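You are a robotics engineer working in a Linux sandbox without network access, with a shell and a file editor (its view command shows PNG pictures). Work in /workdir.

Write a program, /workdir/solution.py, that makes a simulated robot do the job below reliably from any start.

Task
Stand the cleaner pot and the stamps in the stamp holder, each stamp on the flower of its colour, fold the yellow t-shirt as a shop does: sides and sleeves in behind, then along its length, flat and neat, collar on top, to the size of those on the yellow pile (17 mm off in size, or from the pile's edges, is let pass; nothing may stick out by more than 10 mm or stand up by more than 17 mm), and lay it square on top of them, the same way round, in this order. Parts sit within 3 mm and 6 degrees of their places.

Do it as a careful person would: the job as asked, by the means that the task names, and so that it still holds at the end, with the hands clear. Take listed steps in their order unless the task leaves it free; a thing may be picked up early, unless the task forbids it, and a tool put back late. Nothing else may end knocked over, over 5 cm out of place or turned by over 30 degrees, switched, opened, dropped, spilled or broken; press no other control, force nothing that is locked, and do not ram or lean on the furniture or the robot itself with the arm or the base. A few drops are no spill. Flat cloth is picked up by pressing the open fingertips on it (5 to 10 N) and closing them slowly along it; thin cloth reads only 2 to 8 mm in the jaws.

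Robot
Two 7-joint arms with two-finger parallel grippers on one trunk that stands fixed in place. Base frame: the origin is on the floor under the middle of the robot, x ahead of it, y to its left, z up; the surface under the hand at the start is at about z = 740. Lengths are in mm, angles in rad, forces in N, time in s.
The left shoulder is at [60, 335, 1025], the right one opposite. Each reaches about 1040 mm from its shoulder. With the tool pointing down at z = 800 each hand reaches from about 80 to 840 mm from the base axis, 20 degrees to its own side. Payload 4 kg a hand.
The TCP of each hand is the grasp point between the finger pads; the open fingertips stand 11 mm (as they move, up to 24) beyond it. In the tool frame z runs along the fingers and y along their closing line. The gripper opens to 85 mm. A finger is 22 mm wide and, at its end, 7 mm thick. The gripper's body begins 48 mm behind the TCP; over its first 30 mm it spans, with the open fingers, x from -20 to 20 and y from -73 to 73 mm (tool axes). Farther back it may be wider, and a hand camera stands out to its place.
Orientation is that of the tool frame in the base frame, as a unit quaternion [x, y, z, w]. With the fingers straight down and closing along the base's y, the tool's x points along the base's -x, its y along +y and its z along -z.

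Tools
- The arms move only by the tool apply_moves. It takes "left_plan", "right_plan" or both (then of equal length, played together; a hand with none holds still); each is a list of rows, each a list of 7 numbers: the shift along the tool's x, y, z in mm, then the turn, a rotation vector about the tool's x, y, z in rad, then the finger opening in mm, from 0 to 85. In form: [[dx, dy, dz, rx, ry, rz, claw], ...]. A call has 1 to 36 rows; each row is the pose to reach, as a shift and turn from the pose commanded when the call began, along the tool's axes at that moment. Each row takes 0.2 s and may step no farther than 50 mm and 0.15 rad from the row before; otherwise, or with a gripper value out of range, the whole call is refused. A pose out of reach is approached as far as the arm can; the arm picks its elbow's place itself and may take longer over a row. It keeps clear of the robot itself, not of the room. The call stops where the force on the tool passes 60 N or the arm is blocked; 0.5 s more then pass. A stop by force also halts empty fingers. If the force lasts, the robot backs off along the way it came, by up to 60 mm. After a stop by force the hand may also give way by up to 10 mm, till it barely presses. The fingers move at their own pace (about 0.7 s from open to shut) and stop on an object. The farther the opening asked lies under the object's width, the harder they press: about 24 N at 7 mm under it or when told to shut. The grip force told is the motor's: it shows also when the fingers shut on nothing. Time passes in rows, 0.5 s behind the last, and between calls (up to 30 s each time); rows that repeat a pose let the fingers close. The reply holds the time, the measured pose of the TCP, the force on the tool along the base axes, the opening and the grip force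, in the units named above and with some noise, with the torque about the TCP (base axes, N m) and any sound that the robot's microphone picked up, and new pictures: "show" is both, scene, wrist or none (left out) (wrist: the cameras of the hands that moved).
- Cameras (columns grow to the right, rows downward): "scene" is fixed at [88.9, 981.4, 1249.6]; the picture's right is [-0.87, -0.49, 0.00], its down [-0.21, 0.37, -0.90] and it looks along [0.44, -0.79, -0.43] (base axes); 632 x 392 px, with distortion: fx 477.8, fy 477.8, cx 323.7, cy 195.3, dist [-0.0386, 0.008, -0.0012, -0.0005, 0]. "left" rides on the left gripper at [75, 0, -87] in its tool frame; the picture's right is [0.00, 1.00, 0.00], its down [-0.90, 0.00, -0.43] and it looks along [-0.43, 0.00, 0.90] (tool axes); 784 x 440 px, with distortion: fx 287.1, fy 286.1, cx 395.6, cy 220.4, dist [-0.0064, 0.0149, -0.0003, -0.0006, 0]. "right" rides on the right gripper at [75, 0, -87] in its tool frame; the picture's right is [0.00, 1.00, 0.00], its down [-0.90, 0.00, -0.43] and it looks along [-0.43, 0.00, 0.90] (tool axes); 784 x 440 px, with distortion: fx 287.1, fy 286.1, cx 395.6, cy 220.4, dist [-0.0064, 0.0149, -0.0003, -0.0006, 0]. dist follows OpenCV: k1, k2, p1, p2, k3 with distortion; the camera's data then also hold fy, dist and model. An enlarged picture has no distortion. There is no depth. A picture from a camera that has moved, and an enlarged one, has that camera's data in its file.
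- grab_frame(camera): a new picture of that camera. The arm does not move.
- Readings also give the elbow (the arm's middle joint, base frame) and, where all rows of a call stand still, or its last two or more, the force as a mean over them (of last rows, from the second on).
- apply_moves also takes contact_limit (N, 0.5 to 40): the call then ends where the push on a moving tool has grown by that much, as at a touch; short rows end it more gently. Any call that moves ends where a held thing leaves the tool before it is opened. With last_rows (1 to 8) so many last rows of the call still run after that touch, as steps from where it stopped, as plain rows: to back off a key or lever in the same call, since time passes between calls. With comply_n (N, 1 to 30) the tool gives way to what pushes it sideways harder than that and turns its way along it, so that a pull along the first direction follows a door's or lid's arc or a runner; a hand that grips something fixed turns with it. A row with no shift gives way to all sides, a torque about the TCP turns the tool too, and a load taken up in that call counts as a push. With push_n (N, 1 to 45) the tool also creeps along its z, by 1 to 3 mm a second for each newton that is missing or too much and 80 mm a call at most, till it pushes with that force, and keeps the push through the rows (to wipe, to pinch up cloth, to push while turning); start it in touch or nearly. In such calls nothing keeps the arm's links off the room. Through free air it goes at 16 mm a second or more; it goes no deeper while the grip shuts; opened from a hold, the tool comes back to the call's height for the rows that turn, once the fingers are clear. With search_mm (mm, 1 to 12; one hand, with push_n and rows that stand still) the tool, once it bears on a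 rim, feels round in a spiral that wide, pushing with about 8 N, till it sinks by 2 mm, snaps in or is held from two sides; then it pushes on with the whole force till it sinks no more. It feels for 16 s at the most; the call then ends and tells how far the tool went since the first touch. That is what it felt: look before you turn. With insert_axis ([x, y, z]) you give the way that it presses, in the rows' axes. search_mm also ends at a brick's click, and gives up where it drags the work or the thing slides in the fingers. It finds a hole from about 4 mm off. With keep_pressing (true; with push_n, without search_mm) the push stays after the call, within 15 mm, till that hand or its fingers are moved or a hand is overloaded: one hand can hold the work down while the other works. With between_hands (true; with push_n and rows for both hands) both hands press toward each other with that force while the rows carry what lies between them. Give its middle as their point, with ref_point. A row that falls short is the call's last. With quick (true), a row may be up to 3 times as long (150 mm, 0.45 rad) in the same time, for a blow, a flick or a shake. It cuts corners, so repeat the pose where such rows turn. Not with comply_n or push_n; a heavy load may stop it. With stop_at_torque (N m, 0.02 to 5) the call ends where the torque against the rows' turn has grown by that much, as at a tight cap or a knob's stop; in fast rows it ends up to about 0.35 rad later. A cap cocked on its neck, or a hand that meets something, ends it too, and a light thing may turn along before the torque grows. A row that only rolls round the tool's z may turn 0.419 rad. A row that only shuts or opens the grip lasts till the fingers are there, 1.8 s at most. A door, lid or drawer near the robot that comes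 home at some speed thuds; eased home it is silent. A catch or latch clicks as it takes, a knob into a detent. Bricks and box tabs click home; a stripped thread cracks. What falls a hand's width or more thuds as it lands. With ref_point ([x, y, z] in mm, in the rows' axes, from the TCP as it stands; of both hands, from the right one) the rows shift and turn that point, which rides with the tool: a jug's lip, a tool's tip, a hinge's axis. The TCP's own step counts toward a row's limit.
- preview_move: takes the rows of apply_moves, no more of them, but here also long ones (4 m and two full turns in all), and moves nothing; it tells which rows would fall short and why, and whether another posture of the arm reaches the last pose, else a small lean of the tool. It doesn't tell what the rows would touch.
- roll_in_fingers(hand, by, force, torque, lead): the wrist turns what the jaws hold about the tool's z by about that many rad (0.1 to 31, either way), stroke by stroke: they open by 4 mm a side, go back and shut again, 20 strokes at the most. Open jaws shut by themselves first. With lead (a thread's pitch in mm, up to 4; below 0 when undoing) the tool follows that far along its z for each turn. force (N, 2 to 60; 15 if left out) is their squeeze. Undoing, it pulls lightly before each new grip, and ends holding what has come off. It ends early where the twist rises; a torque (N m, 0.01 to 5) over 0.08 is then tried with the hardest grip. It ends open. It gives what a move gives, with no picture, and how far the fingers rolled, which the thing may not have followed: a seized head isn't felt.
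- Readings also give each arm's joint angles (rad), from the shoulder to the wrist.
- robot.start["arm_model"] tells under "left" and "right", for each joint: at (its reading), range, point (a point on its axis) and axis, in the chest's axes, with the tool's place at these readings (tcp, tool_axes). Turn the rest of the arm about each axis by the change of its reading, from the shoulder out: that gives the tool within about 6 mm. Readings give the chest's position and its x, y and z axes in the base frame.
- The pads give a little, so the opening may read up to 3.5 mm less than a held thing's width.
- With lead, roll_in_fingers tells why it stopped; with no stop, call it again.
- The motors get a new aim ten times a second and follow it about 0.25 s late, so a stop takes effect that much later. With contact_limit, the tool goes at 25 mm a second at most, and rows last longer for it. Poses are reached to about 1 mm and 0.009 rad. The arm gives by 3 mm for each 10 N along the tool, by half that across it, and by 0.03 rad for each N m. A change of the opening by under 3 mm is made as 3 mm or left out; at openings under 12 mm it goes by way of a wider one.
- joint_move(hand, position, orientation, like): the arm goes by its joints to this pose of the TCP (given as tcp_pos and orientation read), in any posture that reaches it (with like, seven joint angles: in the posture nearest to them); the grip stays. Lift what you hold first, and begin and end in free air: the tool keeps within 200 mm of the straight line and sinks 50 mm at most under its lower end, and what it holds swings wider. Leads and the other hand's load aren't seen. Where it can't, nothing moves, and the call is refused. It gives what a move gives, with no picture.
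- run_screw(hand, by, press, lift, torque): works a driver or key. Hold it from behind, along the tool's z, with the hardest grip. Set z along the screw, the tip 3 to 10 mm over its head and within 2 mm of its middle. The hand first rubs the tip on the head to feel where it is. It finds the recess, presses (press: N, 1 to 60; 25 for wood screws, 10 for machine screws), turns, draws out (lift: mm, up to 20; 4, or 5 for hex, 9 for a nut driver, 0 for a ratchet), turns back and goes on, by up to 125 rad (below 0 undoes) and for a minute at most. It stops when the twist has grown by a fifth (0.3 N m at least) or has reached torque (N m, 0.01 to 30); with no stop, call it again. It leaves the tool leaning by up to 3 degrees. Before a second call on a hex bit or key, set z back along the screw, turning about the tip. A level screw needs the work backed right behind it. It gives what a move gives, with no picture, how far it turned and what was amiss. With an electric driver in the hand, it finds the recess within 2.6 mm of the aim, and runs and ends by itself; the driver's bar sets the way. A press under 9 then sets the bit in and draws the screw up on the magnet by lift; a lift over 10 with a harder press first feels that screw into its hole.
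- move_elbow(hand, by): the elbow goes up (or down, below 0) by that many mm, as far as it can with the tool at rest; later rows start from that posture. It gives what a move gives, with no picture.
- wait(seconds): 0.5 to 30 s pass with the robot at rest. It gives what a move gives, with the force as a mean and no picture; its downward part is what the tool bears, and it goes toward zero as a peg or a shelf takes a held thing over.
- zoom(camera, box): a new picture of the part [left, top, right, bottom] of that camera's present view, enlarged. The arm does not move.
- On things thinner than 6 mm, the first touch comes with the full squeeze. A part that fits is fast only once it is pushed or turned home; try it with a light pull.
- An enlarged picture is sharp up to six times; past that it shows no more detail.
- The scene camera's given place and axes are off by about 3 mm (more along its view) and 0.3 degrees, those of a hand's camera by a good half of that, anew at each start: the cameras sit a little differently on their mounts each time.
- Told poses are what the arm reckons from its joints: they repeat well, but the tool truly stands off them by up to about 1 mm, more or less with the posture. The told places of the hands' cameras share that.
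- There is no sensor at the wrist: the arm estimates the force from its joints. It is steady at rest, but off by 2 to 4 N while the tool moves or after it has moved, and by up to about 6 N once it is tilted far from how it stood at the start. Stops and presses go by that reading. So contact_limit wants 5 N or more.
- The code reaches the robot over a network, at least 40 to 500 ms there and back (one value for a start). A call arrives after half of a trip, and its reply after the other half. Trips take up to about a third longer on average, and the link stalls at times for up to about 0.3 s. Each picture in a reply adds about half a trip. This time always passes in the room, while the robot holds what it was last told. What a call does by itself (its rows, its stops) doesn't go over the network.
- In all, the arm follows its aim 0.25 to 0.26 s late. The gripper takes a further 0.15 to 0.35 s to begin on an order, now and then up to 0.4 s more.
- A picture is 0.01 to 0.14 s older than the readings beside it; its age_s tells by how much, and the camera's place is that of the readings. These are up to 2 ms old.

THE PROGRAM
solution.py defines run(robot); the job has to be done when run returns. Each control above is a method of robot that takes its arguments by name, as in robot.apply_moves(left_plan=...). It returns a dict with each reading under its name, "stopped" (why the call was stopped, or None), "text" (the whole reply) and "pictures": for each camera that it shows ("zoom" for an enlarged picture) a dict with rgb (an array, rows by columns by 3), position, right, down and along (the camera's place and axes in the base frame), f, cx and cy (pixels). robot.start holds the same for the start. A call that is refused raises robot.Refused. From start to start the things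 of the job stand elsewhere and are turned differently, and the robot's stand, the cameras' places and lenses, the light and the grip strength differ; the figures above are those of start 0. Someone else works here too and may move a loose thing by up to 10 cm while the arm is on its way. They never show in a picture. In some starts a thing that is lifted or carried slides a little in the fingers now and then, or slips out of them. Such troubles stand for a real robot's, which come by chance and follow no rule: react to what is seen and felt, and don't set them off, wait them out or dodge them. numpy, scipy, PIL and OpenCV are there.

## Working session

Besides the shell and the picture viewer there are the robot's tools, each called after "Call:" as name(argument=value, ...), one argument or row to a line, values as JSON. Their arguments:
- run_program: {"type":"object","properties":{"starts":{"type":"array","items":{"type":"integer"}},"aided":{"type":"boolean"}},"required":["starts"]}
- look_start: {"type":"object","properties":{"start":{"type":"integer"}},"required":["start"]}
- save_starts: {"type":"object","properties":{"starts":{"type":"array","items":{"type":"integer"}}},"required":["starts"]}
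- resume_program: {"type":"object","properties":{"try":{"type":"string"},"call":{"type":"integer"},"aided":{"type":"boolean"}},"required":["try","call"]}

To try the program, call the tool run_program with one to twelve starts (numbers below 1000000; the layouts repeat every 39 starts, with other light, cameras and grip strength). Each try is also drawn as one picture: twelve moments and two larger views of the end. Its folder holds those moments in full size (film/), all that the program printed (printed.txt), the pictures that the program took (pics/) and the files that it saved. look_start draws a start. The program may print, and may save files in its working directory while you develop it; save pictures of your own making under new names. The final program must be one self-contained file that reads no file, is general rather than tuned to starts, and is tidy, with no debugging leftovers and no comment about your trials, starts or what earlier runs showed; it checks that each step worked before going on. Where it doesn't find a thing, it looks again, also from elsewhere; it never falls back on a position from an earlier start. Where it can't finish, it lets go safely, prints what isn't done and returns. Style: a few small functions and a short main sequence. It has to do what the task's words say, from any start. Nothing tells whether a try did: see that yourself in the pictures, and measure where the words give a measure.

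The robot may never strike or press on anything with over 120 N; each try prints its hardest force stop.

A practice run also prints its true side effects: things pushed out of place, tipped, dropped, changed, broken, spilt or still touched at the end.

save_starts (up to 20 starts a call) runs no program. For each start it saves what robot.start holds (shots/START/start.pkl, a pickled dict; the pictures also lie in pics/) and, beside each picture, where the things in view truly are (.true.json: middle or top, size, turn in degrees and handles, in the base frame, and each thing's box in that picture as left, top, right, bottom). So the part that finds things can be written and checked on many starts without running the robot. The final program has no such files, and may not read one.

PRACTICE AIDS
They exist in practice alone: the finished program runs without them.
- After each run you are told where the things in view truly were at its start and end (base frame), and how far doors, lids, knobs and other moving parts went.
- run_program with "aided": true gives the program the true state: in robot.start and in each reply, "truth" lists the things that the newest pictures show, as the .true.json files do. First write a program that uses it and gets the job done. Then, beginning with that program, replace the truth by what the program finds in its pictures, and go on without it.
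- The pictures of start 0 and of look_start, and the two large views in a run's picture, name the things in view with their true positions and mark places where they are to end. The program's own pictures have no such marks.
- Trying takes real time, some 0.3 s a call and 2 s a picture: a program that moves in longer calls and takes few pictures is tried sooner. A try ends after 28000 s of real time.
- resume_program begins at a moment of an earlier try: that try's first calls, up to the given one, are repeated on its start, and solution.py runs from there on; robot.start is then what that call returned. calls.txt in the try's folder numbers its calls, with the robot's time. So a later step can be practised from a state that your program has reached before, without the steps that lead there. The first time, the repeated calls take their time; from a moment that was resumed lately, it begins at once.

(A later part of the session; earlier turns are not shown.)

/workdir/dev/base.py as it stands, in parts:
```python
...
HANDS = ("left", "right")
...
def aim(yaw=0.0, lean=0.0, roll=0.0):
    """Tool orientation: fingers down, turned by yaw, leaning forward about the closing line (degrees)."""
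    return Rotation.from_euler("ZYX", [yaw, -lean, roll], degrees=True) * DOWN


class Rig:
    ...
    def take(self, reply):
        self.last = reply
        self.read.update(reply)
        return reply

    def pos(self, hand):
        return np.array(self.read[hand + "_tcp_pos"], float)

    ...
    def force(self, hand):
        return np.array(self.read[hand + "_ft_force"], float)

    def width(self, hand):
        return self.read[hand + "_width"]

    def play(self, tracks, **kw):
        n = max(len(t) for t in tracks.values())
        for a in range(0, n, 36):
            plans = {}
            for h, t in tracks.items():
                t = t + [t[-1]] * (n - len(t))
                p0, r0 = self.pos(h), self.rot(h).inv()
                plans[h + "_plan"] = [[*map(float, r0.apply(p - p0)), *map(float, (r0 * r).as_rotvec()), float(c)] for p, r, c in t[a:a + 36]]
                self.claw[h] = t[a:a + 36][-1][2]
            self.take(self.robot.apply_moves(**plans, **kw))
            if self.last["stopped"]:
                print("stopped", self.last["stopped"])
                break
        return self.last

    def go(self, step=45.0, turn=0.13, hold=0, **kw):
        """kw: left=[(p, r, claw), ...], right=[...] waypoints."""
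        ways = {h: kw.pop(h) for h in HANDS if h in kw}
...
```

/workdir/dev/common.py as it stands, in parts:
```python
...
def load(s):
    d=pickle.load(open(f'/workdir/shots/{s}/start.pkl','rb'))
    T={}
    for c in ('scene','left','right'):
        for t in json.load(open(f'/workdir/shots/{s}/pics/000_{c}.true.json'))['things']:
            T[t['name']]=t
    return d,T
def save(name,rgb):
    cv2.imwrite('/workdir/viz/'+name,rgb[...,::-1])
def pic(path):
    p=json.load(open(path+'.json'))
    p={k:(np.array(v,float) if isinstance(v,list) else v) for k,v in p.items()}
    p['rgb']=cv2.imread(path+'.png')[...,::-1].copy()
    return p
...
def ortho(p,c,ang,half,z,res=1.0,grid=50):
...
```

View /workdir/viz/o.png

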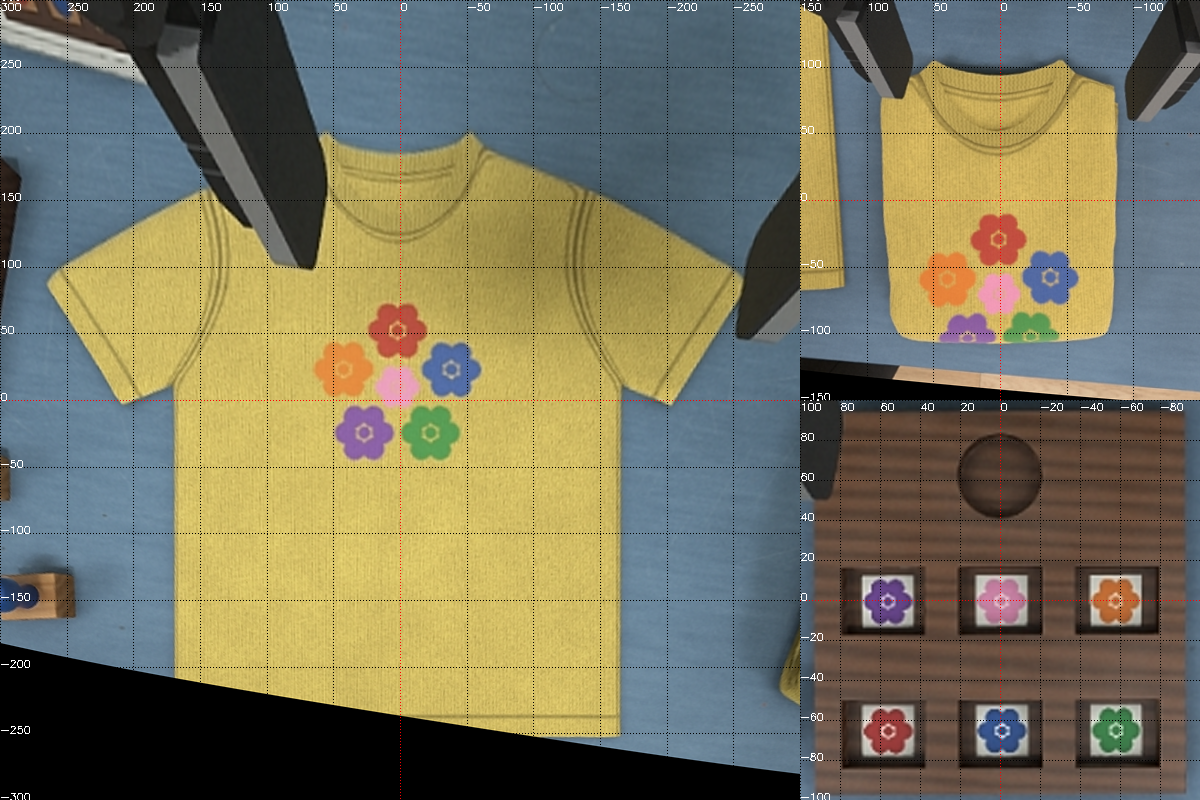

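```bash
cd /workdir; cat >> dev/base.py <<'E'


def project(cam, pts):
    d = np.asarray(pts, float) - cam["position"]
    z = np.maximum(d @ cam["along"], 1e-3)
    x, y = d @ cam["right"] / z, d @ cam["down"] / z
    k1, k2, p1, p2, k3 = cam.get("dist", np.zeros(5))
    r2 = np.minimum(x * x + y * y, 4.0)
    s = 1 + r2 * (k1 + r2 * (k2 + r2 * k3))
    return np.stack([cam["cx"] + cam["f"] * (x * s + 2 * p1 * x * y + p2 * (r2 + 2 * x * x)),
                     cam["cy"] + cam.get("fy", cam["f"]) * (y * s + p1 * (r2 + 2 * y * y) + 2 * p2 * x * y)], -1)


def snap(g, c, r=300):
    cam = g.robot.start["pictures"]["scene"]
    m = project(cam, c); k = r * cam["f"] / np.linalg.norm(np.asarray(c) - cam["position"])
    h, w = cam["rgb"].shape[:2]
    box = [int(max(0, m[0] - k)), int(max(0, m[1] - k * .62)), int(min(w, m[0] + k)), int(min(h, m[1] + k * .62))]
    g.robot.zoom(camera="scene", box=box)


def say(g, tag):
    print(f"{tag} t={g.read['time']} real={time.time()-T0:.0f}", *(f"{h[0]}: {g.pos(h)} f{g.force(h)} w{g.width(h)}" for h in HANDS), *[l for l in g.last['text'].split('\n') if ': [' not in l[:40] and 'width' not in l and 'finger_force' not in l and not l.startswith('time')], flush=True)


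def shirt_truth(rep):
    t = [t for t in rep["truth"] if t["name"] == "yellow t-shirt"]
    return t[0] if t else None

T0 = time.time()
E
cat > dev/e2.py <<'E'
def pinch(g, tgt, w=36, push=7):
    g.go(**{h: [(p + [0, 0, 70], r, w), (p + [0, 0, 32], r, w)] for h, (p, r) in tgt.items()}); say(g, 'above')
    for h, (p, r) in tgt.items():
        g.go(**{h: (p + [0, 0, 12], r, w)}, step=3, contact_limit=5); say(g, 'touch')
        ax = list(r.inv().apply([0, 0, -1]))
        g.take(g.robot.apply_moves(**{h + '_plan': [[0, 0, 0, 0, 0, 0, float(c)] for c in [w] * 4 + list(np.arange(w, -1, -4)) + [0, 0]]}, push_n=push)); g.claw[h] = 0; say(g, 'pinch')

def run(robot):
    g = Rig(robot)
    c = np.array(shirt_truth(robot.start)['own_corners'])
    o = (c[0] + c[1]) / 2; o[2] = 740
    v = c[0] - c[1]; v[2] = 0; v /= np.linalg.norm(v); u = np.array([v[1], -v[0], 0]); Z = np.array([0, 0, 1.])
    S = lambda a, b, z=0: o + a * u + b * v + z * Z
    rl, rr = aim(9, 15), aim(9, 0)
    pinch(g, dict(left=(S(400, -92), rl), right=(S(22, -92), rr)))
    snap(g, S(225, 0, 30)); robot.grab_frame(camera='left'); robot.grab_frame(camera='right')
    def at(b, z): return dict(left=(S(400, b, z + 24), rl), right=(S(22, b, z + 24), rr))
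    g.go(**at(-62, 50), step=15); say(g, 'lift'); snap(g, S(225, 0, 30))
    g.go(**at(80, 190), step=15, show='wrist'); say(g, 'lift'); snap(g, S(225, 0, 80))
    g.go(**at(0, 95), step=15); say(g, 'lay'); snap(g, S(225, 0, 80))
    g.go(**at(-88, 10), step=15, show='wrist'); say(g, 'lay'); snap(g, S(225, 0, 30))
    g.go(left=(None, None, 40), right=(None, None, 40), hold=2); say(g, 'open')
    g.go(**at(-88, 100), step=25); snap(g, S(225, 0, 30))
    r = g.go(left=([480, 300, 1000], aim(0, 0)), right=(S(225, 0, 300), aim(9, -20)), show='wrist'); say(g, 'end')
    print(shirt_truth(r))
E
cat dev/base.py dev/e2.py > solution.py
```

```text
(no output)
```

Call:
run_program(
  starts=[5],
  aided=true,
)

```text
start 5: the program crashed; ended at 5 s after 3 calls; force stops 0; side effects: none; picture: runs/005_start5/film.png
truly, at the start (base frame, mm): red fabric stamp middle [333.0, 562.0, 764.0], turned -87.0 degrees; blue fabric stamp middle [400.0, 339.0, 764.0], turned -100.0 degrees; green fabric stamp middle [307.0, 460.0, 764.0], turned -136.0 degrees; purple fabric stamp middle [502.0, 587.0, 764.0], turned -67.0 degrees; pink fabric stamp middle [317.0, 256.0, 764.0], turned -105.0 degrees; orange fabric stamp middle [371.0, 403.0, 764.0], turned -89.0 degrees; cleaner pot middle [621.0, -222.0, 769.0], turned -86.0 degrees; yellow t-shirt middle [526.0, 51.0, 742.0], its own corners (two of the hem, then the upper outer ends) [[271.0, 179.0, 742.0], [323.0, -150.0, 742.0], [679.0, -180.0, 743.0], [600.0, 318.0, 743.0]], the middle of its top edge [726.0, 83.0, 742.0], 100% lying open; stamp holder middle [571.0, 450.0, 751.0], turned -90.0 degrees; folded yellow t-shirt middle [414.0, -280.0, 771.0], turned -85.0 degrees; folded yellow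 t-shirt middle [416.0, -285.0, 750.0], turned -88.0 degrees
truly, at the end (base frame, mm): red fabric stamp middle [333.0, 562.0, 764.0], turned -87.0 degrees; blue fabric stamp middle [400.0, 339.0, 764.0], turned -100.0 degrees; green fabric stamp middle [307.0, 460.0, 764.0], turned -136.0 degrees; purple fabric stamp middle [502.0, 587.0, 764.0], turned -67.0 degrees; pink fabric stamp middle [317.0, 256.0, 764.0], turned -105.0 degrees; orange fabric stamp middle [371.0, 403.0, 764.0], turned -89.0 degrees; cleaner pot middle [621.0, -222.0, 769.0], turned -86.0 degrees; yellow t-shirt middle [526.0, 51.0, 742.0], its own corners (two of the hem, then the upper outer ends) [[271.0, 179.0, 742.0], [323.0, -150.0, 742.0], [679.0, -180.0, 743.0], [600.0, 318.0, 743.0]], the middle of its top edge [726.0, 83.0, 742.0], 100% lying open; folded yellow t-shirt middle [414.0, -280.0, 771.0], turned -85.0 degrees; folded yellow t-shirt middle [416.0, -285.0, 750.0], turned -88.0 degrees; stamp holder middle [571.0, 450.0, 751.0], turned -90.0 degrees; leaflet middle [824.0, 478.0, 873.0], turned -98.0 degrees
above t=3.0 real=3 l: [638.8 107.6 876.4] f[-0.2  0.  -0.5] w36.3 r: [341.3 -53.7 845.6] f[ 0.1 -0.5 -0.5] w36.1 left hand out of reach, approached as far as the arm can: row 12 (row 12: the arm would meet the other arm; short by 25.0 mm and 0.017 rad) left joints allow a turn about the tool's z of: [6.283, 0.0] right joints allow a turn about the tool's z of: [3.665, -1.745]
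Traceback (most recent call last):
  File "solution.py", line 119, in run
    pinch(g, dict(left=(S(400, -92), rl), right=(S(22, -92), rr)))
    ~~~~~^^^^^^^^^^^^^^^^^^^^^^^^^^^^^^^^^^^^^^^^^^^^^^^^^^^^^^^^^
  File "solution.py", line 108, in pinch
    g.go(**{h: (p + [0, 0, 12], r, w)}, step=3, contact_limit=5); say(g, 'touch')
    ~~~~^^^^^^^^^^^^^^^^^^^^^^^^^^^^^^^^^^^^^^^^^^^^^^^^^^^^^^^^
  File "solution.py", line 74, in go
    return self.play(tracks, **kw)
           ~~~~~~~~~^^^^^^^^^^^^^^
  File "solution.py", line 48, in play
    self.take(self.robot.apply_moves(**plans, **kw))
              ~~~~~~~~~~~~~~~~~~~~~~^^^^^^^^^^^^^^^
Refused: row 1 steps farther than a row can; nothing moved
```

```bash
cd /workdir; cat > dev/sheet.py <<'E'
import sys,glob,cv2,numpy as np,os
def sheet(files,out,cols=3,w=632):
    ims=[]
    for f in files:
        im=cv2.imread(f); h=int(w*.62)
        s=min(w/im.shape[1],h/im.shape[0]); im=cv2.resize(im,None,fx=s,fy=s,interpolation=cv2.INTER_AREA)
        c=np.zeros((h,w,3),np.uint8); c[:im.shape[0],:im.shape[1]]=im[:h,:w]
        cv2.putText(c,f.split('/')[-3][:12]+' '+os.path.basename(f)[:-4],(4,14),0,.5,(0,0,255),1); ims.append(c)
    while len(ims)%cols: ims.append(np.zeros_like(ims[0]))
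    cv2.imwrite(out,np.vstack([np.hstack(ims[i:i+cols]) for i in range(0,len(ims),cols)]))
if __name__=='__main__':
    run=sorted(glob.glob('/workdir/runs/*'))[-1] if sys.argv[1]=='last' else glob.glob('/workdir/runs/'+sys.argv[1]+'*')[0]
    pat=sys.argv[2] if len(sys.argv)>2 else ''
    fs=[f for f in sorted(glob.glob(run+'/pics/*.png')) if not os.path.basename(f).startswith('000') and any(p in os.path.basename(f) for p in pat.split(','))]
    if len(sys.argv)>3: fs=eval('fs['+sys.argv[3]+']')
    sheet(fs,'/workdir/viz/s.png',int(sys.argv[4]) if len(sys.argv)>4 else 3,int(sys.argv[5]) if len(sys.argv)>5 else 500)
    print(run,len(fs))
E
python3 dev/sheet.py last
```

```text
Traceback (most recent call last):
  File "/workdir/dev/sheet.py", line 16, in <module>
    sheet(fs,'/workdir/viz/s.png',int(sys.argv[4]) if len(sys.argv)>4 else 3,int(sys.argv[5]) if len(sys.argv)>5 else 500)
    ~~~~~^^^^^^^^^^^^^^^^^^^^^^^^^^^^^^^^^^^^^^^^^^^^^^^^^^^^^^^^^^^^^^^^^^^^^^^^^^^^^^^^^^^^^^^^^^^^^^^^^^^^^^^^^^^^^^^^^
  File "/workdir/dev/sheet.py", line 10, in sheet
    cv2.imwrite(out,np.vstack([np.hstack(ims[i:i+cols]) for i in range(0,len(ims),cols)]))
                    ~~~~~~~~~^^^^^^^^^^^^^^^^^^^^^^^^^^^^^^^^^^^^^^^^^^^^^^^^^^^^^^^^^^^^
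    return _nx.concatenate(arrs, 0, dtype=dtype, casting=casting)
           ~~~~~~~~~~~~~~~^^^^^^^^^^^^^^^^^^^^^^^^^^^^^^^^^^^^^^^
ValueError: need at least one array to concatenate
```

View /workdir/viz/s.png

```text
The path /workdir/viz/s.png does not exist. Please provide a valid path.
```

View /workdir/runs/005_start5/film.png

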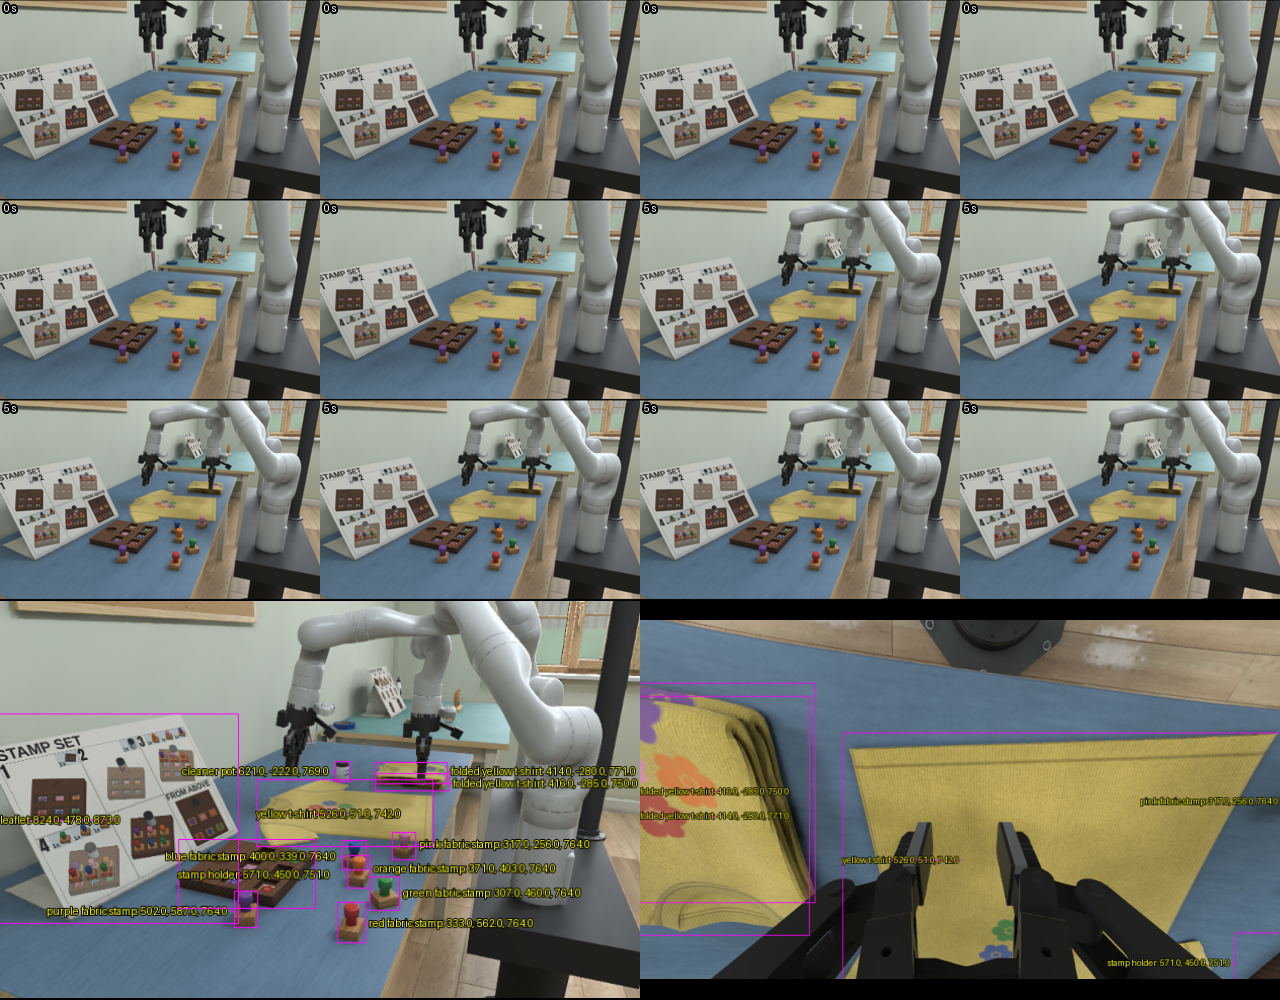

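```bash
cd /workdir; cat >> dev/base.py <<'E'

from scipy.optimize import least_squares


class Arm:
    def __init__(self, start, hand):
        m = start["arm_model"][hand]
        self.side = 1 if hand == "left" else -1
        self.at, self.limit = np.array(m["at"]), np.array(m["range"])
        self.point, self.axis = np.array(m["point"]) + start["chest position"], np.array(m["axis"])
        self.tcp, self.axes = np.array(m["tcp"]) + start["chest position"], np.array(m["tool_axes"]).T

    def forward(self, q):
        turns = Rotation.from_rotvec(self.axis * (q - self.at)[:, None]).as_matrix()
        r, t, joints = np.eye(3), np.zeros(3), []
        for turn, p in zip(turns, self.point):
            joints.append(r @ p + t)
            t = t + r @ (p - turn @ p)
            r = r @ turn
        return r @ self.tcp + t, r @ self.axes, np.array(joints)

    def solve(self, p, r, swivel=10.0, seed=None):
        want = r.as_matrix()
        wrist = p - 309 * want[:, 2] - self.point[1]
        along = wrist / np.linalg.norm(wrist)
        out = np.cross([0, 0, 1], along) * self.side
        out /= np.linalg.norm(out)
        up = np.cross(along, out) * self.side
        normal = out * np.cos(np.radians(swivel)) - up * np.sin(np.radians(swivel))

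        def miss(q):
            tcp, axes, joints = self.forward(q)
            return np.r_[tcp - p, 200 * (axes - want).ravel(), 0.03 * (joints[3] - joints[1]) @ normal]
        az = np.arctan2(wrist[1], wrist[0])
        seeds = [seed] if seed is not None else [[-az * self.side, .7, 0, 1.2, 0, 1.2, j] for j in (-2, 0, 2)]
        lo, hi = self.limit[:, 0] + .06, self.limit[:, 1] - .06
        lo[3] = 0.25
        best = min((least_squares(miss, np.clip(s, lo + 1e-3, hi - 1e-3), bounds=(lo, hi), max_nfev=40) for s in seeds), key=lambda f: f.cost)
        return best.x, float(np.linalg.norm(best.fun[:12]))


def jump(g, hand, p, r, swivel=10.0):
    q, miss = Arm(g.robot.start if "arm_model" in g.robot.start else START, hand).solve(np.asarray(p, float), r, swivel)
    print("jump", hand, np.round(q, 2), round(miss, 1))
    return g.take(g.robot.joint_move(hand=hand, position=[float(x) for x in p], orientation=[float(x) for x in r.as_quat()], like=[float(x) for x in q]))
E
cd dev; python3 -c "
from common import *
from base import *
d,T=load(5)
for h in HANDS:
    A=Arm(d,h)
    for p,r in [((706,-13,900),aim(189,-15)),((706,-13,764),aim(189,-15)),((333,-73,764),aim(9,0)),((333,-73,764),aim(189,0))]:
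        t=time.time(); q,m=A.solve(np.array(p,float),r); print(h,p,q.round(2),round(m,1),A.forward(q)[2][3].round(),round(time.time()-t,2))
A=Arm(d,'left'); print(A.forward(np.array([0.094, 0.681, 0.379, 1.723, -0.138, 1.21, -2.805])))
A=Arm(d,'right'); print(A.forward(np.array([-0.08, 0.754, -0.286, 1.358, 0.12, 1.489, 2.927]))[0])
"
```

```text
left (706, -13, 900) [ 0.51  1.03 -0.17  0.7   0.34  1.24 -0.82] 0.0 [ 377.  160. 1243.] 0.05
left (706, -13, 764) [ 0.5   1.16 -0.17  0.85  0.39  0.97 -0.91] 0.0 [ 401.  150. 1193.] 0.04
left (333, -73, 764) [ 0.83  0.8  -0.23  1.7   0.26  0.67  1.79] 0.0 [ 267.  112. 1319.] 0.03
left (333, -73, 764) [ 0.83  0.8  -0.23  1.7   0.26  0.67 -1.35] 0.0 [ 267.  112. 1319.] 0.04
right (706, -13, 900) [ 0.42  0.94 -0.18  0.87  0.27  1.1  -0.45] 0.0 [ 373. -195. 1272.] 0.04
right (706, -13, 764) [ 0.42  1.09 -0.17  1.01  0.33  0.82 -0.52] 0.0 [ 403. -183. 1218.] 0.04
right (333, -73, 764) [ 0.57  0.66 -0.26  2.09  0.38  0.44  2.18] 0.0 [ 280. -197. 1358.] 0.05
right (333, -73, 764) [ 0.56  0.66 -0.26  2.09  0.38  0.44 -0.96] 0.0 [ 280. -197. 1358.] 0.04
(array([400.0415175 , 399.69171543, 849.54318506]), array([[-9.05132826e-01,  9.16125100e-04, -4.25136493e-01],
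       [ 2.24859867e-03,  9.99995457e-01, -2.63178236e-03],
       [ 4.25131133e-01, -3.34163612e-03, -9.05128060e-01]]), array([[  60.        ,  329.9       ,  896.2       ],
       [  60.4661755 ,  335.23972662, 1024.6       ],
       [ 192.92445685,  329.16968828, 1188.02327966],
       [ 326.06247126,  310.62069375, 1350.00060499],
       [ 462.77689016,  368.34883475, 1203.45716638],
       [ 531.60387199,  400.63116953, 1129.68808456],
       [ 460.45489239,  400.08042545,  978.16115829]]))
[ 479.44274071 -286.14257315  900.20848946]
```

```bash
cd /workdir; python3 - <<'E'
s=open('dev/base.py').read()
s=s.replace('''                print("stopped", self.last["stopped"])
                break''','''                print("stopped", self.last["stopped"])
                break
            if "out of reach" in self.last["text"]:
                print([l for l in self.last["text"].split("\\n") if "out of reach" in l])
                break''')
open('dev/base.py','w').write(s)
s=open('dev/e2.py').read()
s=s.replace('''    rl, rr = aim(9, 15), aim(9, 0)
''','''    rl, rr = aim(189, -10), aim(9, 0)
    jump(g, 'right', S(22, -92, 200), rr, 25)
    jump(g, 'left', S(400, -92, 200), rl, 25)
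''').replace("aim(0, 0)), right=(S(225, 0, 300), aim(9, -20))","aim(189, 0)), right=(S(225, 0, 300), aim(9, -20))")
open('dev/e2.py','w').write(s)
E
cat dev/base.py dev/e2.py > solution.py
```

```text
(no output)
```

Call:
run_program(
  starts=[5],
)

```text
start 5: the program crashed; ended at 0 s after 0 calls; force stops 0; side effects: none; picture: runs/006_start5/film.png
truly, at the start (base frame, mm): red fabric stamp middle [333.0, 562.0, 764.0], turned -87.0 degrees; blue fabric stamp middle [400.0, 339.0, 764.0], turned -100.0 degrees; green fabric stamp middle [307.0, 460.0, 764.0], turned -136.0 degrees; purple fabric stamp middle [502.0, 587.0, 764.0], turned -67.0 degrees; pink fabric stamp middle [317.0, 256.0, 764.0], turned -105.0 degrees; orange fabric stamp middle [371.0, 403.0, 764.0], turned -89.0 degrees; cleaner pot middle [621.0, -222.0, 769.0], turned -86.0 degrees; yellow t-shirt middle [526.0, 51.0, 742.0], its own corners (two of the hem, then the upper outer ends) [[271.0, 179.0, 742.0], [323.0, -150.0, 742.0], [679.0, -180.0, 743.0], [600.0, 318.0, 743.0]], the middle of its top edge [726.0, 83.0, 742.0], 100% lying open; stamp holder middle [571.0, 450.0, 751.0], turned -90.0 degrees; folded yellow t-shirt middle [414.0, -280.0, 771.0], turned -85.0 degrees; folded yellow t-shirt middle [416.0, -285.0, 750.0], turned -88.0 degrees
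truly, at the end (base frame, mm): red fabric stamp middle [333.0, 562.0, 764.0], turned -87.0 degrees; blue fabric stamp middle [400.0, 339.0, 764.0], turned -100.0 degrees; green fabric stamp middle [307.0, 460.0, 764.0], turned -136.0 degrees; purple fabric stamp middle [502.0, 587.0, 764.0], turned -67.0 degrees; pink fabric stamp middle [317.0, 256.0, 764.0], turned -105.0 degrees; orange fabric stamp middle [371.0, 403.0, 764.0], turned -89.0 degrees; cleaner pot middle [621.0, -222.0, 769.0], turned -86.0 degrees; yellow t-shirt middle [526.0, 51.0, 742.0], its own corners (two of the hem, then the upper outer ends) [[271.0, 179.0, 742.0], [323.0, -150.0, 742.0], [679.0, -180.0, 743.0], [600.0, 318.0, 743.0]], the middle of its top edge [726.0, 83.0, 742.0], 100% lying open; stamp holder middle [571.0, 450.0, 751.0], turned -90.0 degrees; folded yellow t-shirt middle [414.0, -280.0, 771.0], turned -85.0 degrees; folded yellow t-shirt middle [416.0, -285.0, 750.0], turned -88.0 degrees
Traceback (most recent call last):
  File "solution.py", line 162, in run
    c = np.array(shirt_truth(robot.start)['own_corners'])
                 ~~~~~~~~~~~^^^^^^^^^^^^^
  File "solution.py", line 104, in shirt_truth
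    t = [t for t in rep["truth"] if t["name"] == "yellow t-shirt"]
                    ~~~^^^^^^^^^
KeyError: 'truth'
```

Call:
run_program(
  starts=[5],
  aided=true,
)

```text
start 5: the program ran to its end; ended at 48 s after 22 calls; force stops 0; side effects: none; picture: runs/007_start5/film.png
truly, at the start (base frame, mm): red fabric stamp middle [333.0, 562.0, 764.0], turned -87.0 degrees; blue fabric stamp middle [400.0, 339.0, 764.0], turned -100.0 degrees; green fabric stamp middle [307.0, 460.0, 764.0], turned -136.0 degrees; purple fabric stamp middle [502.0, 587.0, 764.0], turned -67.0 degrees; pink fabric stamp middle [317.0, 256.0, 764.0], turned -105.0 degrees; orange fabric stamp middle [371.0, 403.0, 764.0], turned -89.0 degrees; cleaner pot middle [621.0, -222.0, 769.0], turned -86.0 degrees; yellow t-shirt middle [526.0, 51.0, 742.0], its own corners (two of the hem, then the upper outer ends) [[271.0, 179.0, 742.0], [323.0, -150.0, 742.0], [679.0, -180.0, 743.0], [600.0, 318.0, 743.0]], the middle of its top edge [726.0, 83.0, 742.0], 100% lying open; stamp holder middle [571.0, 450.0, 751.0], turned -90.0 degrees; folded yellow t-shirt middle [414.0, -280.0, 771.0], turned -85.0 degrees; folded yellow t-shirt middle [416.0, -285.0, 750.0], turned -88.0 degrees
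truly, at the end (base frame, mm): red fabric stamp middle [333.0, 562.0, 764.0], turned -87.0 degrees; blue fabric stamp middle [400.0, 339.0, 764.0], turned -100.0 degrees; green fabric stamp middle [307.0, 460.0, 764.0], turned -136.0 degrees; purple fabric stamp middle [502.0, 587.0, 764.0], turned -67.0 degrees; pink fabric stamp middle [317.0, 256.0, 764.0], turned -105.0 degrees; orange fabric stamp middle [371.0, 403.0, 764.0], turned -89.0 degrees; cleaner pot middle [621.0, -222.0, 769.0], turned -86.0 degrees; yellow t-shirt middle [526.0, 63.0, 745.0], its own corners (two of the hem, then the upper outer ends) [[274.0, 160.0, 742.0], [311.0, -38.0, 741.0], [637.0, 93.0, 741.0], [607.0, 298.0, 742.0]], the middle of its top edge [724.0, 61.0, 742.0], 78% lying open; stamp holder middle [571.0, 450.0, 751.0], turned -90.0 degrees; folded yellow t-shirt middle [414.0, -280.0, 771.0], turned -85.0 degrees; leaflet middle [824.0, 478.0, 873.0], turned -98.0 degrees; folded yellow t-shirt middle [416.0, -285.0, 750.0], turned -88.0 degrees
6 right joints allow a turn about the tool's z of: [6.283, -1.571] stopped in row 4 (right hand): the force on the tool changed by as much as was asked; the commanded pose now lies on the row's line, as far along as the tool got
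pinch t=29.1 real=138 l: [708.7 -15.2 767.7] f[-1.1 -0.8  1. ] w3.3 r: [333.3 -72.2 766.4] f[ 1.7 -0.3  6.8] w3.3 right joints allow a turn about the tool's z of: [6.283, -1.571]
lift t=31.3 real=161 l: [701.3  16.2 812.7] f[-0.7 -1.   0. ] w3.3 r: [328.5 -42.9 811.8] f[-0.4 -0.3 -0.4] w3.3 left joints allow a turn about the tool's z of: [4.014, -2.443] right joints allow a turn about the tool's z of: [6.283, -1.745]
lift t=35.1 real=190 l: [680.7 155.9 954.2] f[-0.3 -1.6 -0.3] w3.3 r: [305.9  96.1 953. ] f[ 1.  -0.2 -0.3] w3.3 left joints allow a turn about the tool's z of: [4.014, -2.618] right joints allow a turn about the tool's z of: [5.76, -1.745]
lay t=38.1 real=211 l: [691.6  76.6 858.4] f[-1.  -0.2  1.6] w3.3 r: [319.3  16.7 859.2] f[ 1.4 -0.2 -0.5] w3.3 left joints allow a turn about the tool's z of: [4.014, -2.618] right joints allow a turn about the tool's z of: [6.109, -1.745]
lay t=40.8 real=234 l: [706.3  -9.9 775.4] f[-2.1 -0.4 -0.1] w3.3 r: [332.6 -69.4 775.3] f[0.9 0.1 0.8] w3.3 left joints allow a turn about the tool's z of: [4.014, -2.443] right joints allow a turn about the tool's z of: [6.283, -1.571]
open t=43.1 real=251 l: [706.1  -9.6 775. ] f[-2.1 -1.5 -0.1] w40.5 r: [332.7 -68.7 774.6] f[1.1 0.4 0. ] w40.5 left joints allow a turn about the tool's z of: [4.014, -2.443] right joints allow a turn about the tool's z of: [6.283, -1.571]
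['right hand out of reach, approached as far as the arm can: row 10 (row 10: joint 6 at its end (1 is at the shoulder); short by 27.0 mm and 0.035 rad)']
end t=48.1 real=267 l: [ 478.6  299.5 1001.3] f[-0.4 -1.3 -0.9] w40.5 r: [ 500.7   39.  1022.7] f[ 0.9 -0.5 -0.3] w40.5 right hand out of reach, approached as far as the arm can: row 10 (row 10: joint 6 at its end (1 is at the shoulder); short by 27.0 mm and 0.035 rad) left joints allow a turn about the tool's z of: [4.363, -2.793] right joints allow a turn about the tool's z of: [5.76, -0.524]
{'name': 'yellow t-shirt', 'centre': [526.0, 63.0, 745.0], 'corners': [[728.0, -22.0, 759.0], [607.0, 298.0, 742.0], [274.0, 160.0, 742.0], [323.0, -95.0, 746.0]], 'top_z': 765.0, 'own_corners': [[274.0, 160.0, 742.0], [311.0, -38.0, 741.0], [637.0, 93.0, 741.0], [607.0, 298.0, 742.0]], 'lies_open': 0.78, 'neck': [724.0, 61.0, 742.0]}
```

```bash
cd /workdir; python3 dev/sheet.py last
```

```text
/workdir/runs/007_start5 14
```

View /workdir/viz/s.png

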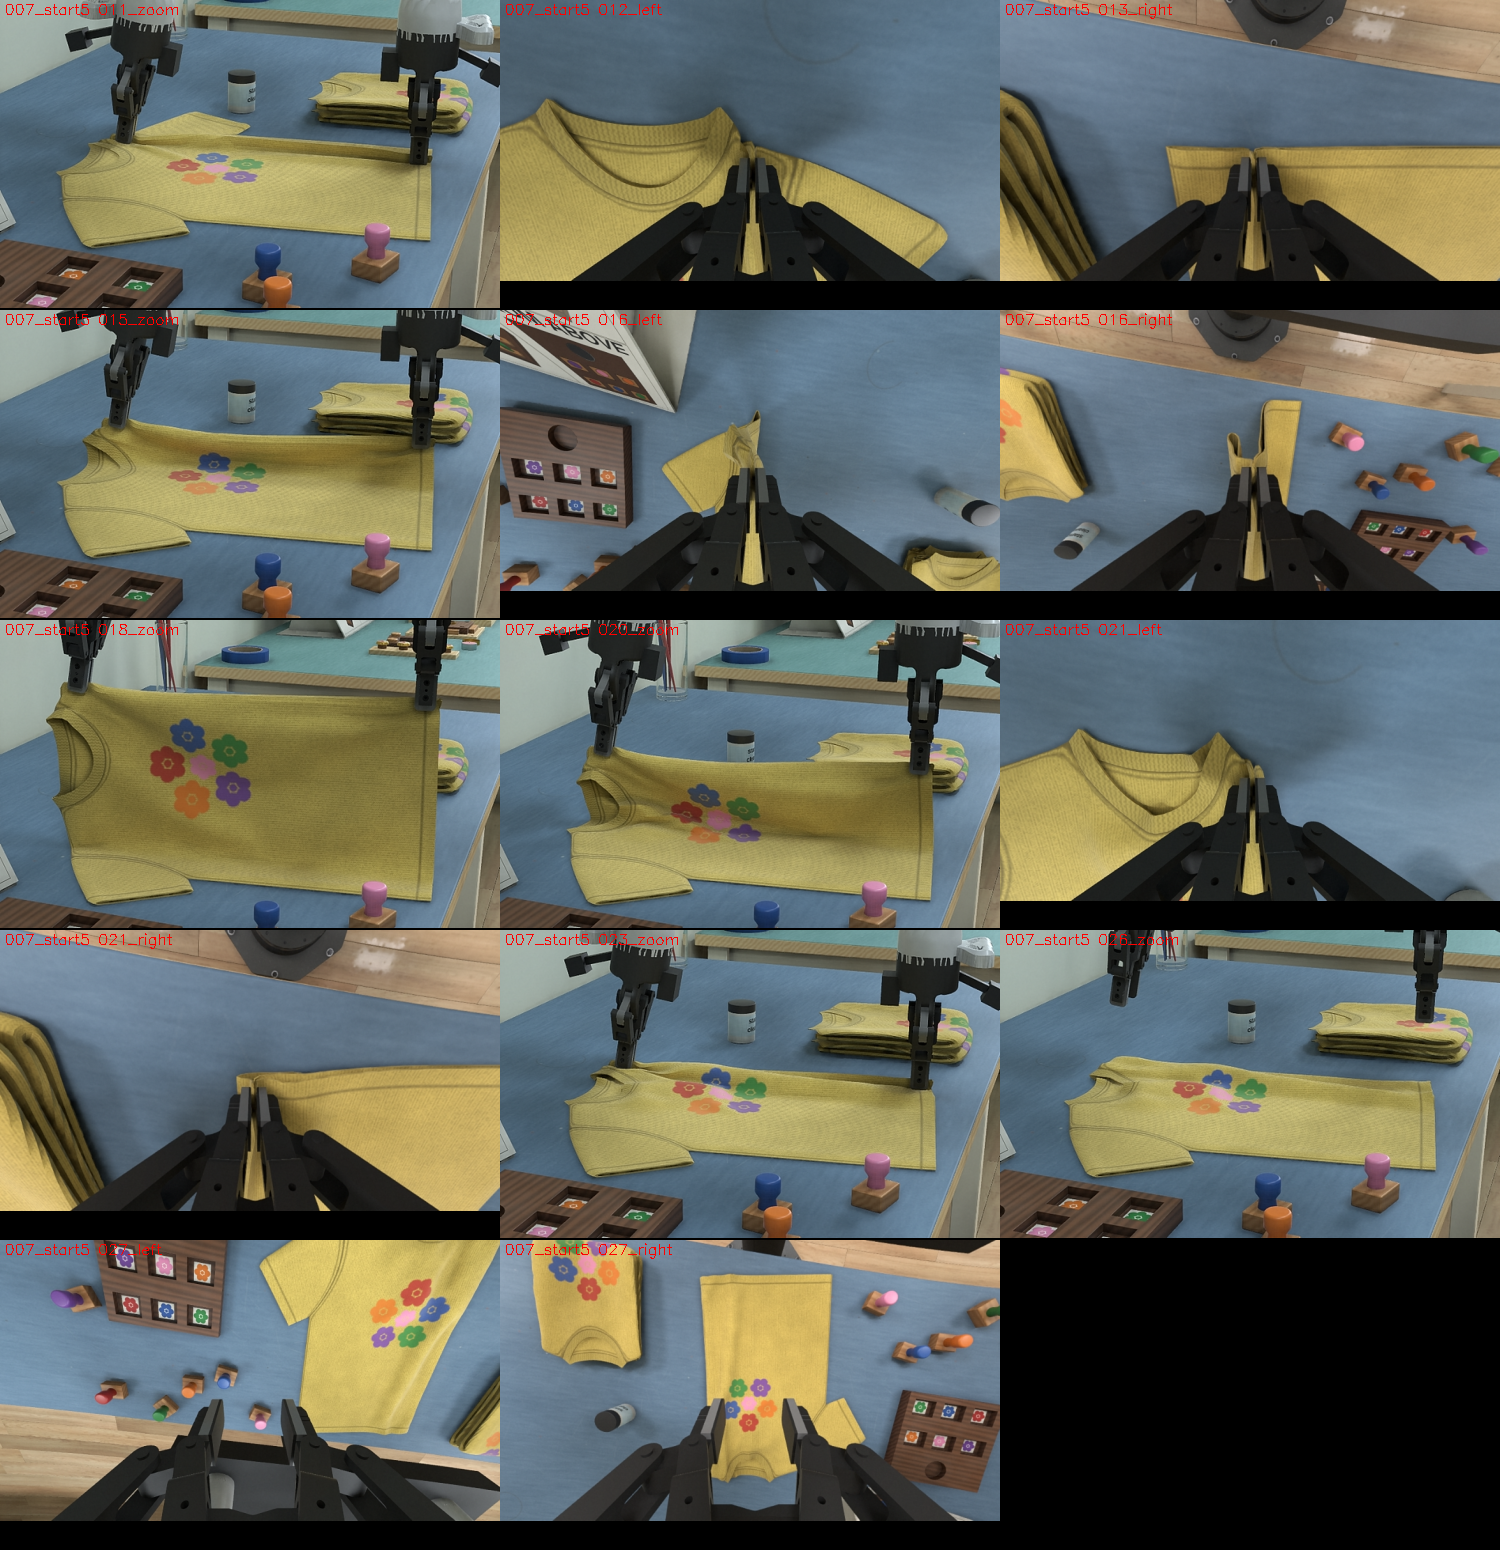

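```bash
cd /workdir/dev; grep -E "^(touch|pinch|above|jump)" ../runs/007_start5/printed.txt | cut -c1-130; cat ../runs/007_start5/calls.txt | tr '\n' ';'; python3 -c "
from common import *
R='/workdir/runs/007_start5/pics/'
a=np.radians(9)
A=ortho(pic(R+'027_right'),np.array([297,14.5])+250*np.array([np.cos(a),np.sin(a)]),9,(280,220),745,res=0.7)
B=cv2.resize(pic(R+'026_zoom')['rgb'],None,fx=1.4,fy=1.4)
C=np.zeros((800,B.shape[1],3),np.uint8); C[:B.shape[0]]=B
save('o.png',np.hstack([A,C]))
"
```

```text
jump right [ 0.05  0.45 -0.97  1.87  0.43  1.04  2.1 ] 0.0
jump left [ 0.48  1.14 -0.41  0.34  0.49  1.57 -0.76] 0.0
above t=11.3 real=14 l: [706.  -13.2 772.5] f[ 0.3 -0.4 -0.1] w36.1 r: [332.9 -72.6 772.3] f[ 0.4 -0.1  0.1] w35.6 left joints all
touch t=12.9 real=22 l: [707.3 -14.  766.5] f[-0.3 -0.8  1.1] w36.1 r: [332.9 -72.6 772.4] f[ 0.5 -0.3  0.1] w35.6 left joints all
pinch t=23.2 real=90 l: [708.4 -15.2 767.1] f[-1.3 -2.   7. ] w3.3 r: [332.8 -72.6 772.4] f[ 0.2 -0.3  0. ] w35.6 left joints allo
touch t=24.8 real=103 l: [708.3 -15.2 767.6] f[-1.1 -0.7  1.2] w3.3 r: [332.8 -72.6 765.7] f[-0.1  1.   1.9] w35.6 right joints al
pinch t=29.1 real=138 l: [708.7 -15.2 767.7] f[-1.1 -0.8  1. ] w3.3 r: [333.3 -72.2 766.4] f[ 1.7 -0.3  6.8] w3.3 right joints all
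1 3.3 s joint_move;2 9.3 s joint_move;3 11.3 s apply_moves;4 12.9 s apply_moves;5 23.2 s apply_moves;6 24.8 s apply_moves;7 29.1 s apply_moves;8 29.3 s zoom;9 29.5 s grab_frame;10 29.8 s grab_frame;11 31.3 s apply_moves;12 31.5 s zoom;13 35.1 s apply_moves;14 35.5 s zoom;15 38.1 s apply_moves;16 38.2 s zoom;17 40.8 s apply_moves;18 41.1 s zoom;19 43.1 s apply_moves;20 44.7 s apply_moves;21 44.9 s zoom;22 48.1 s apply_moves;
```

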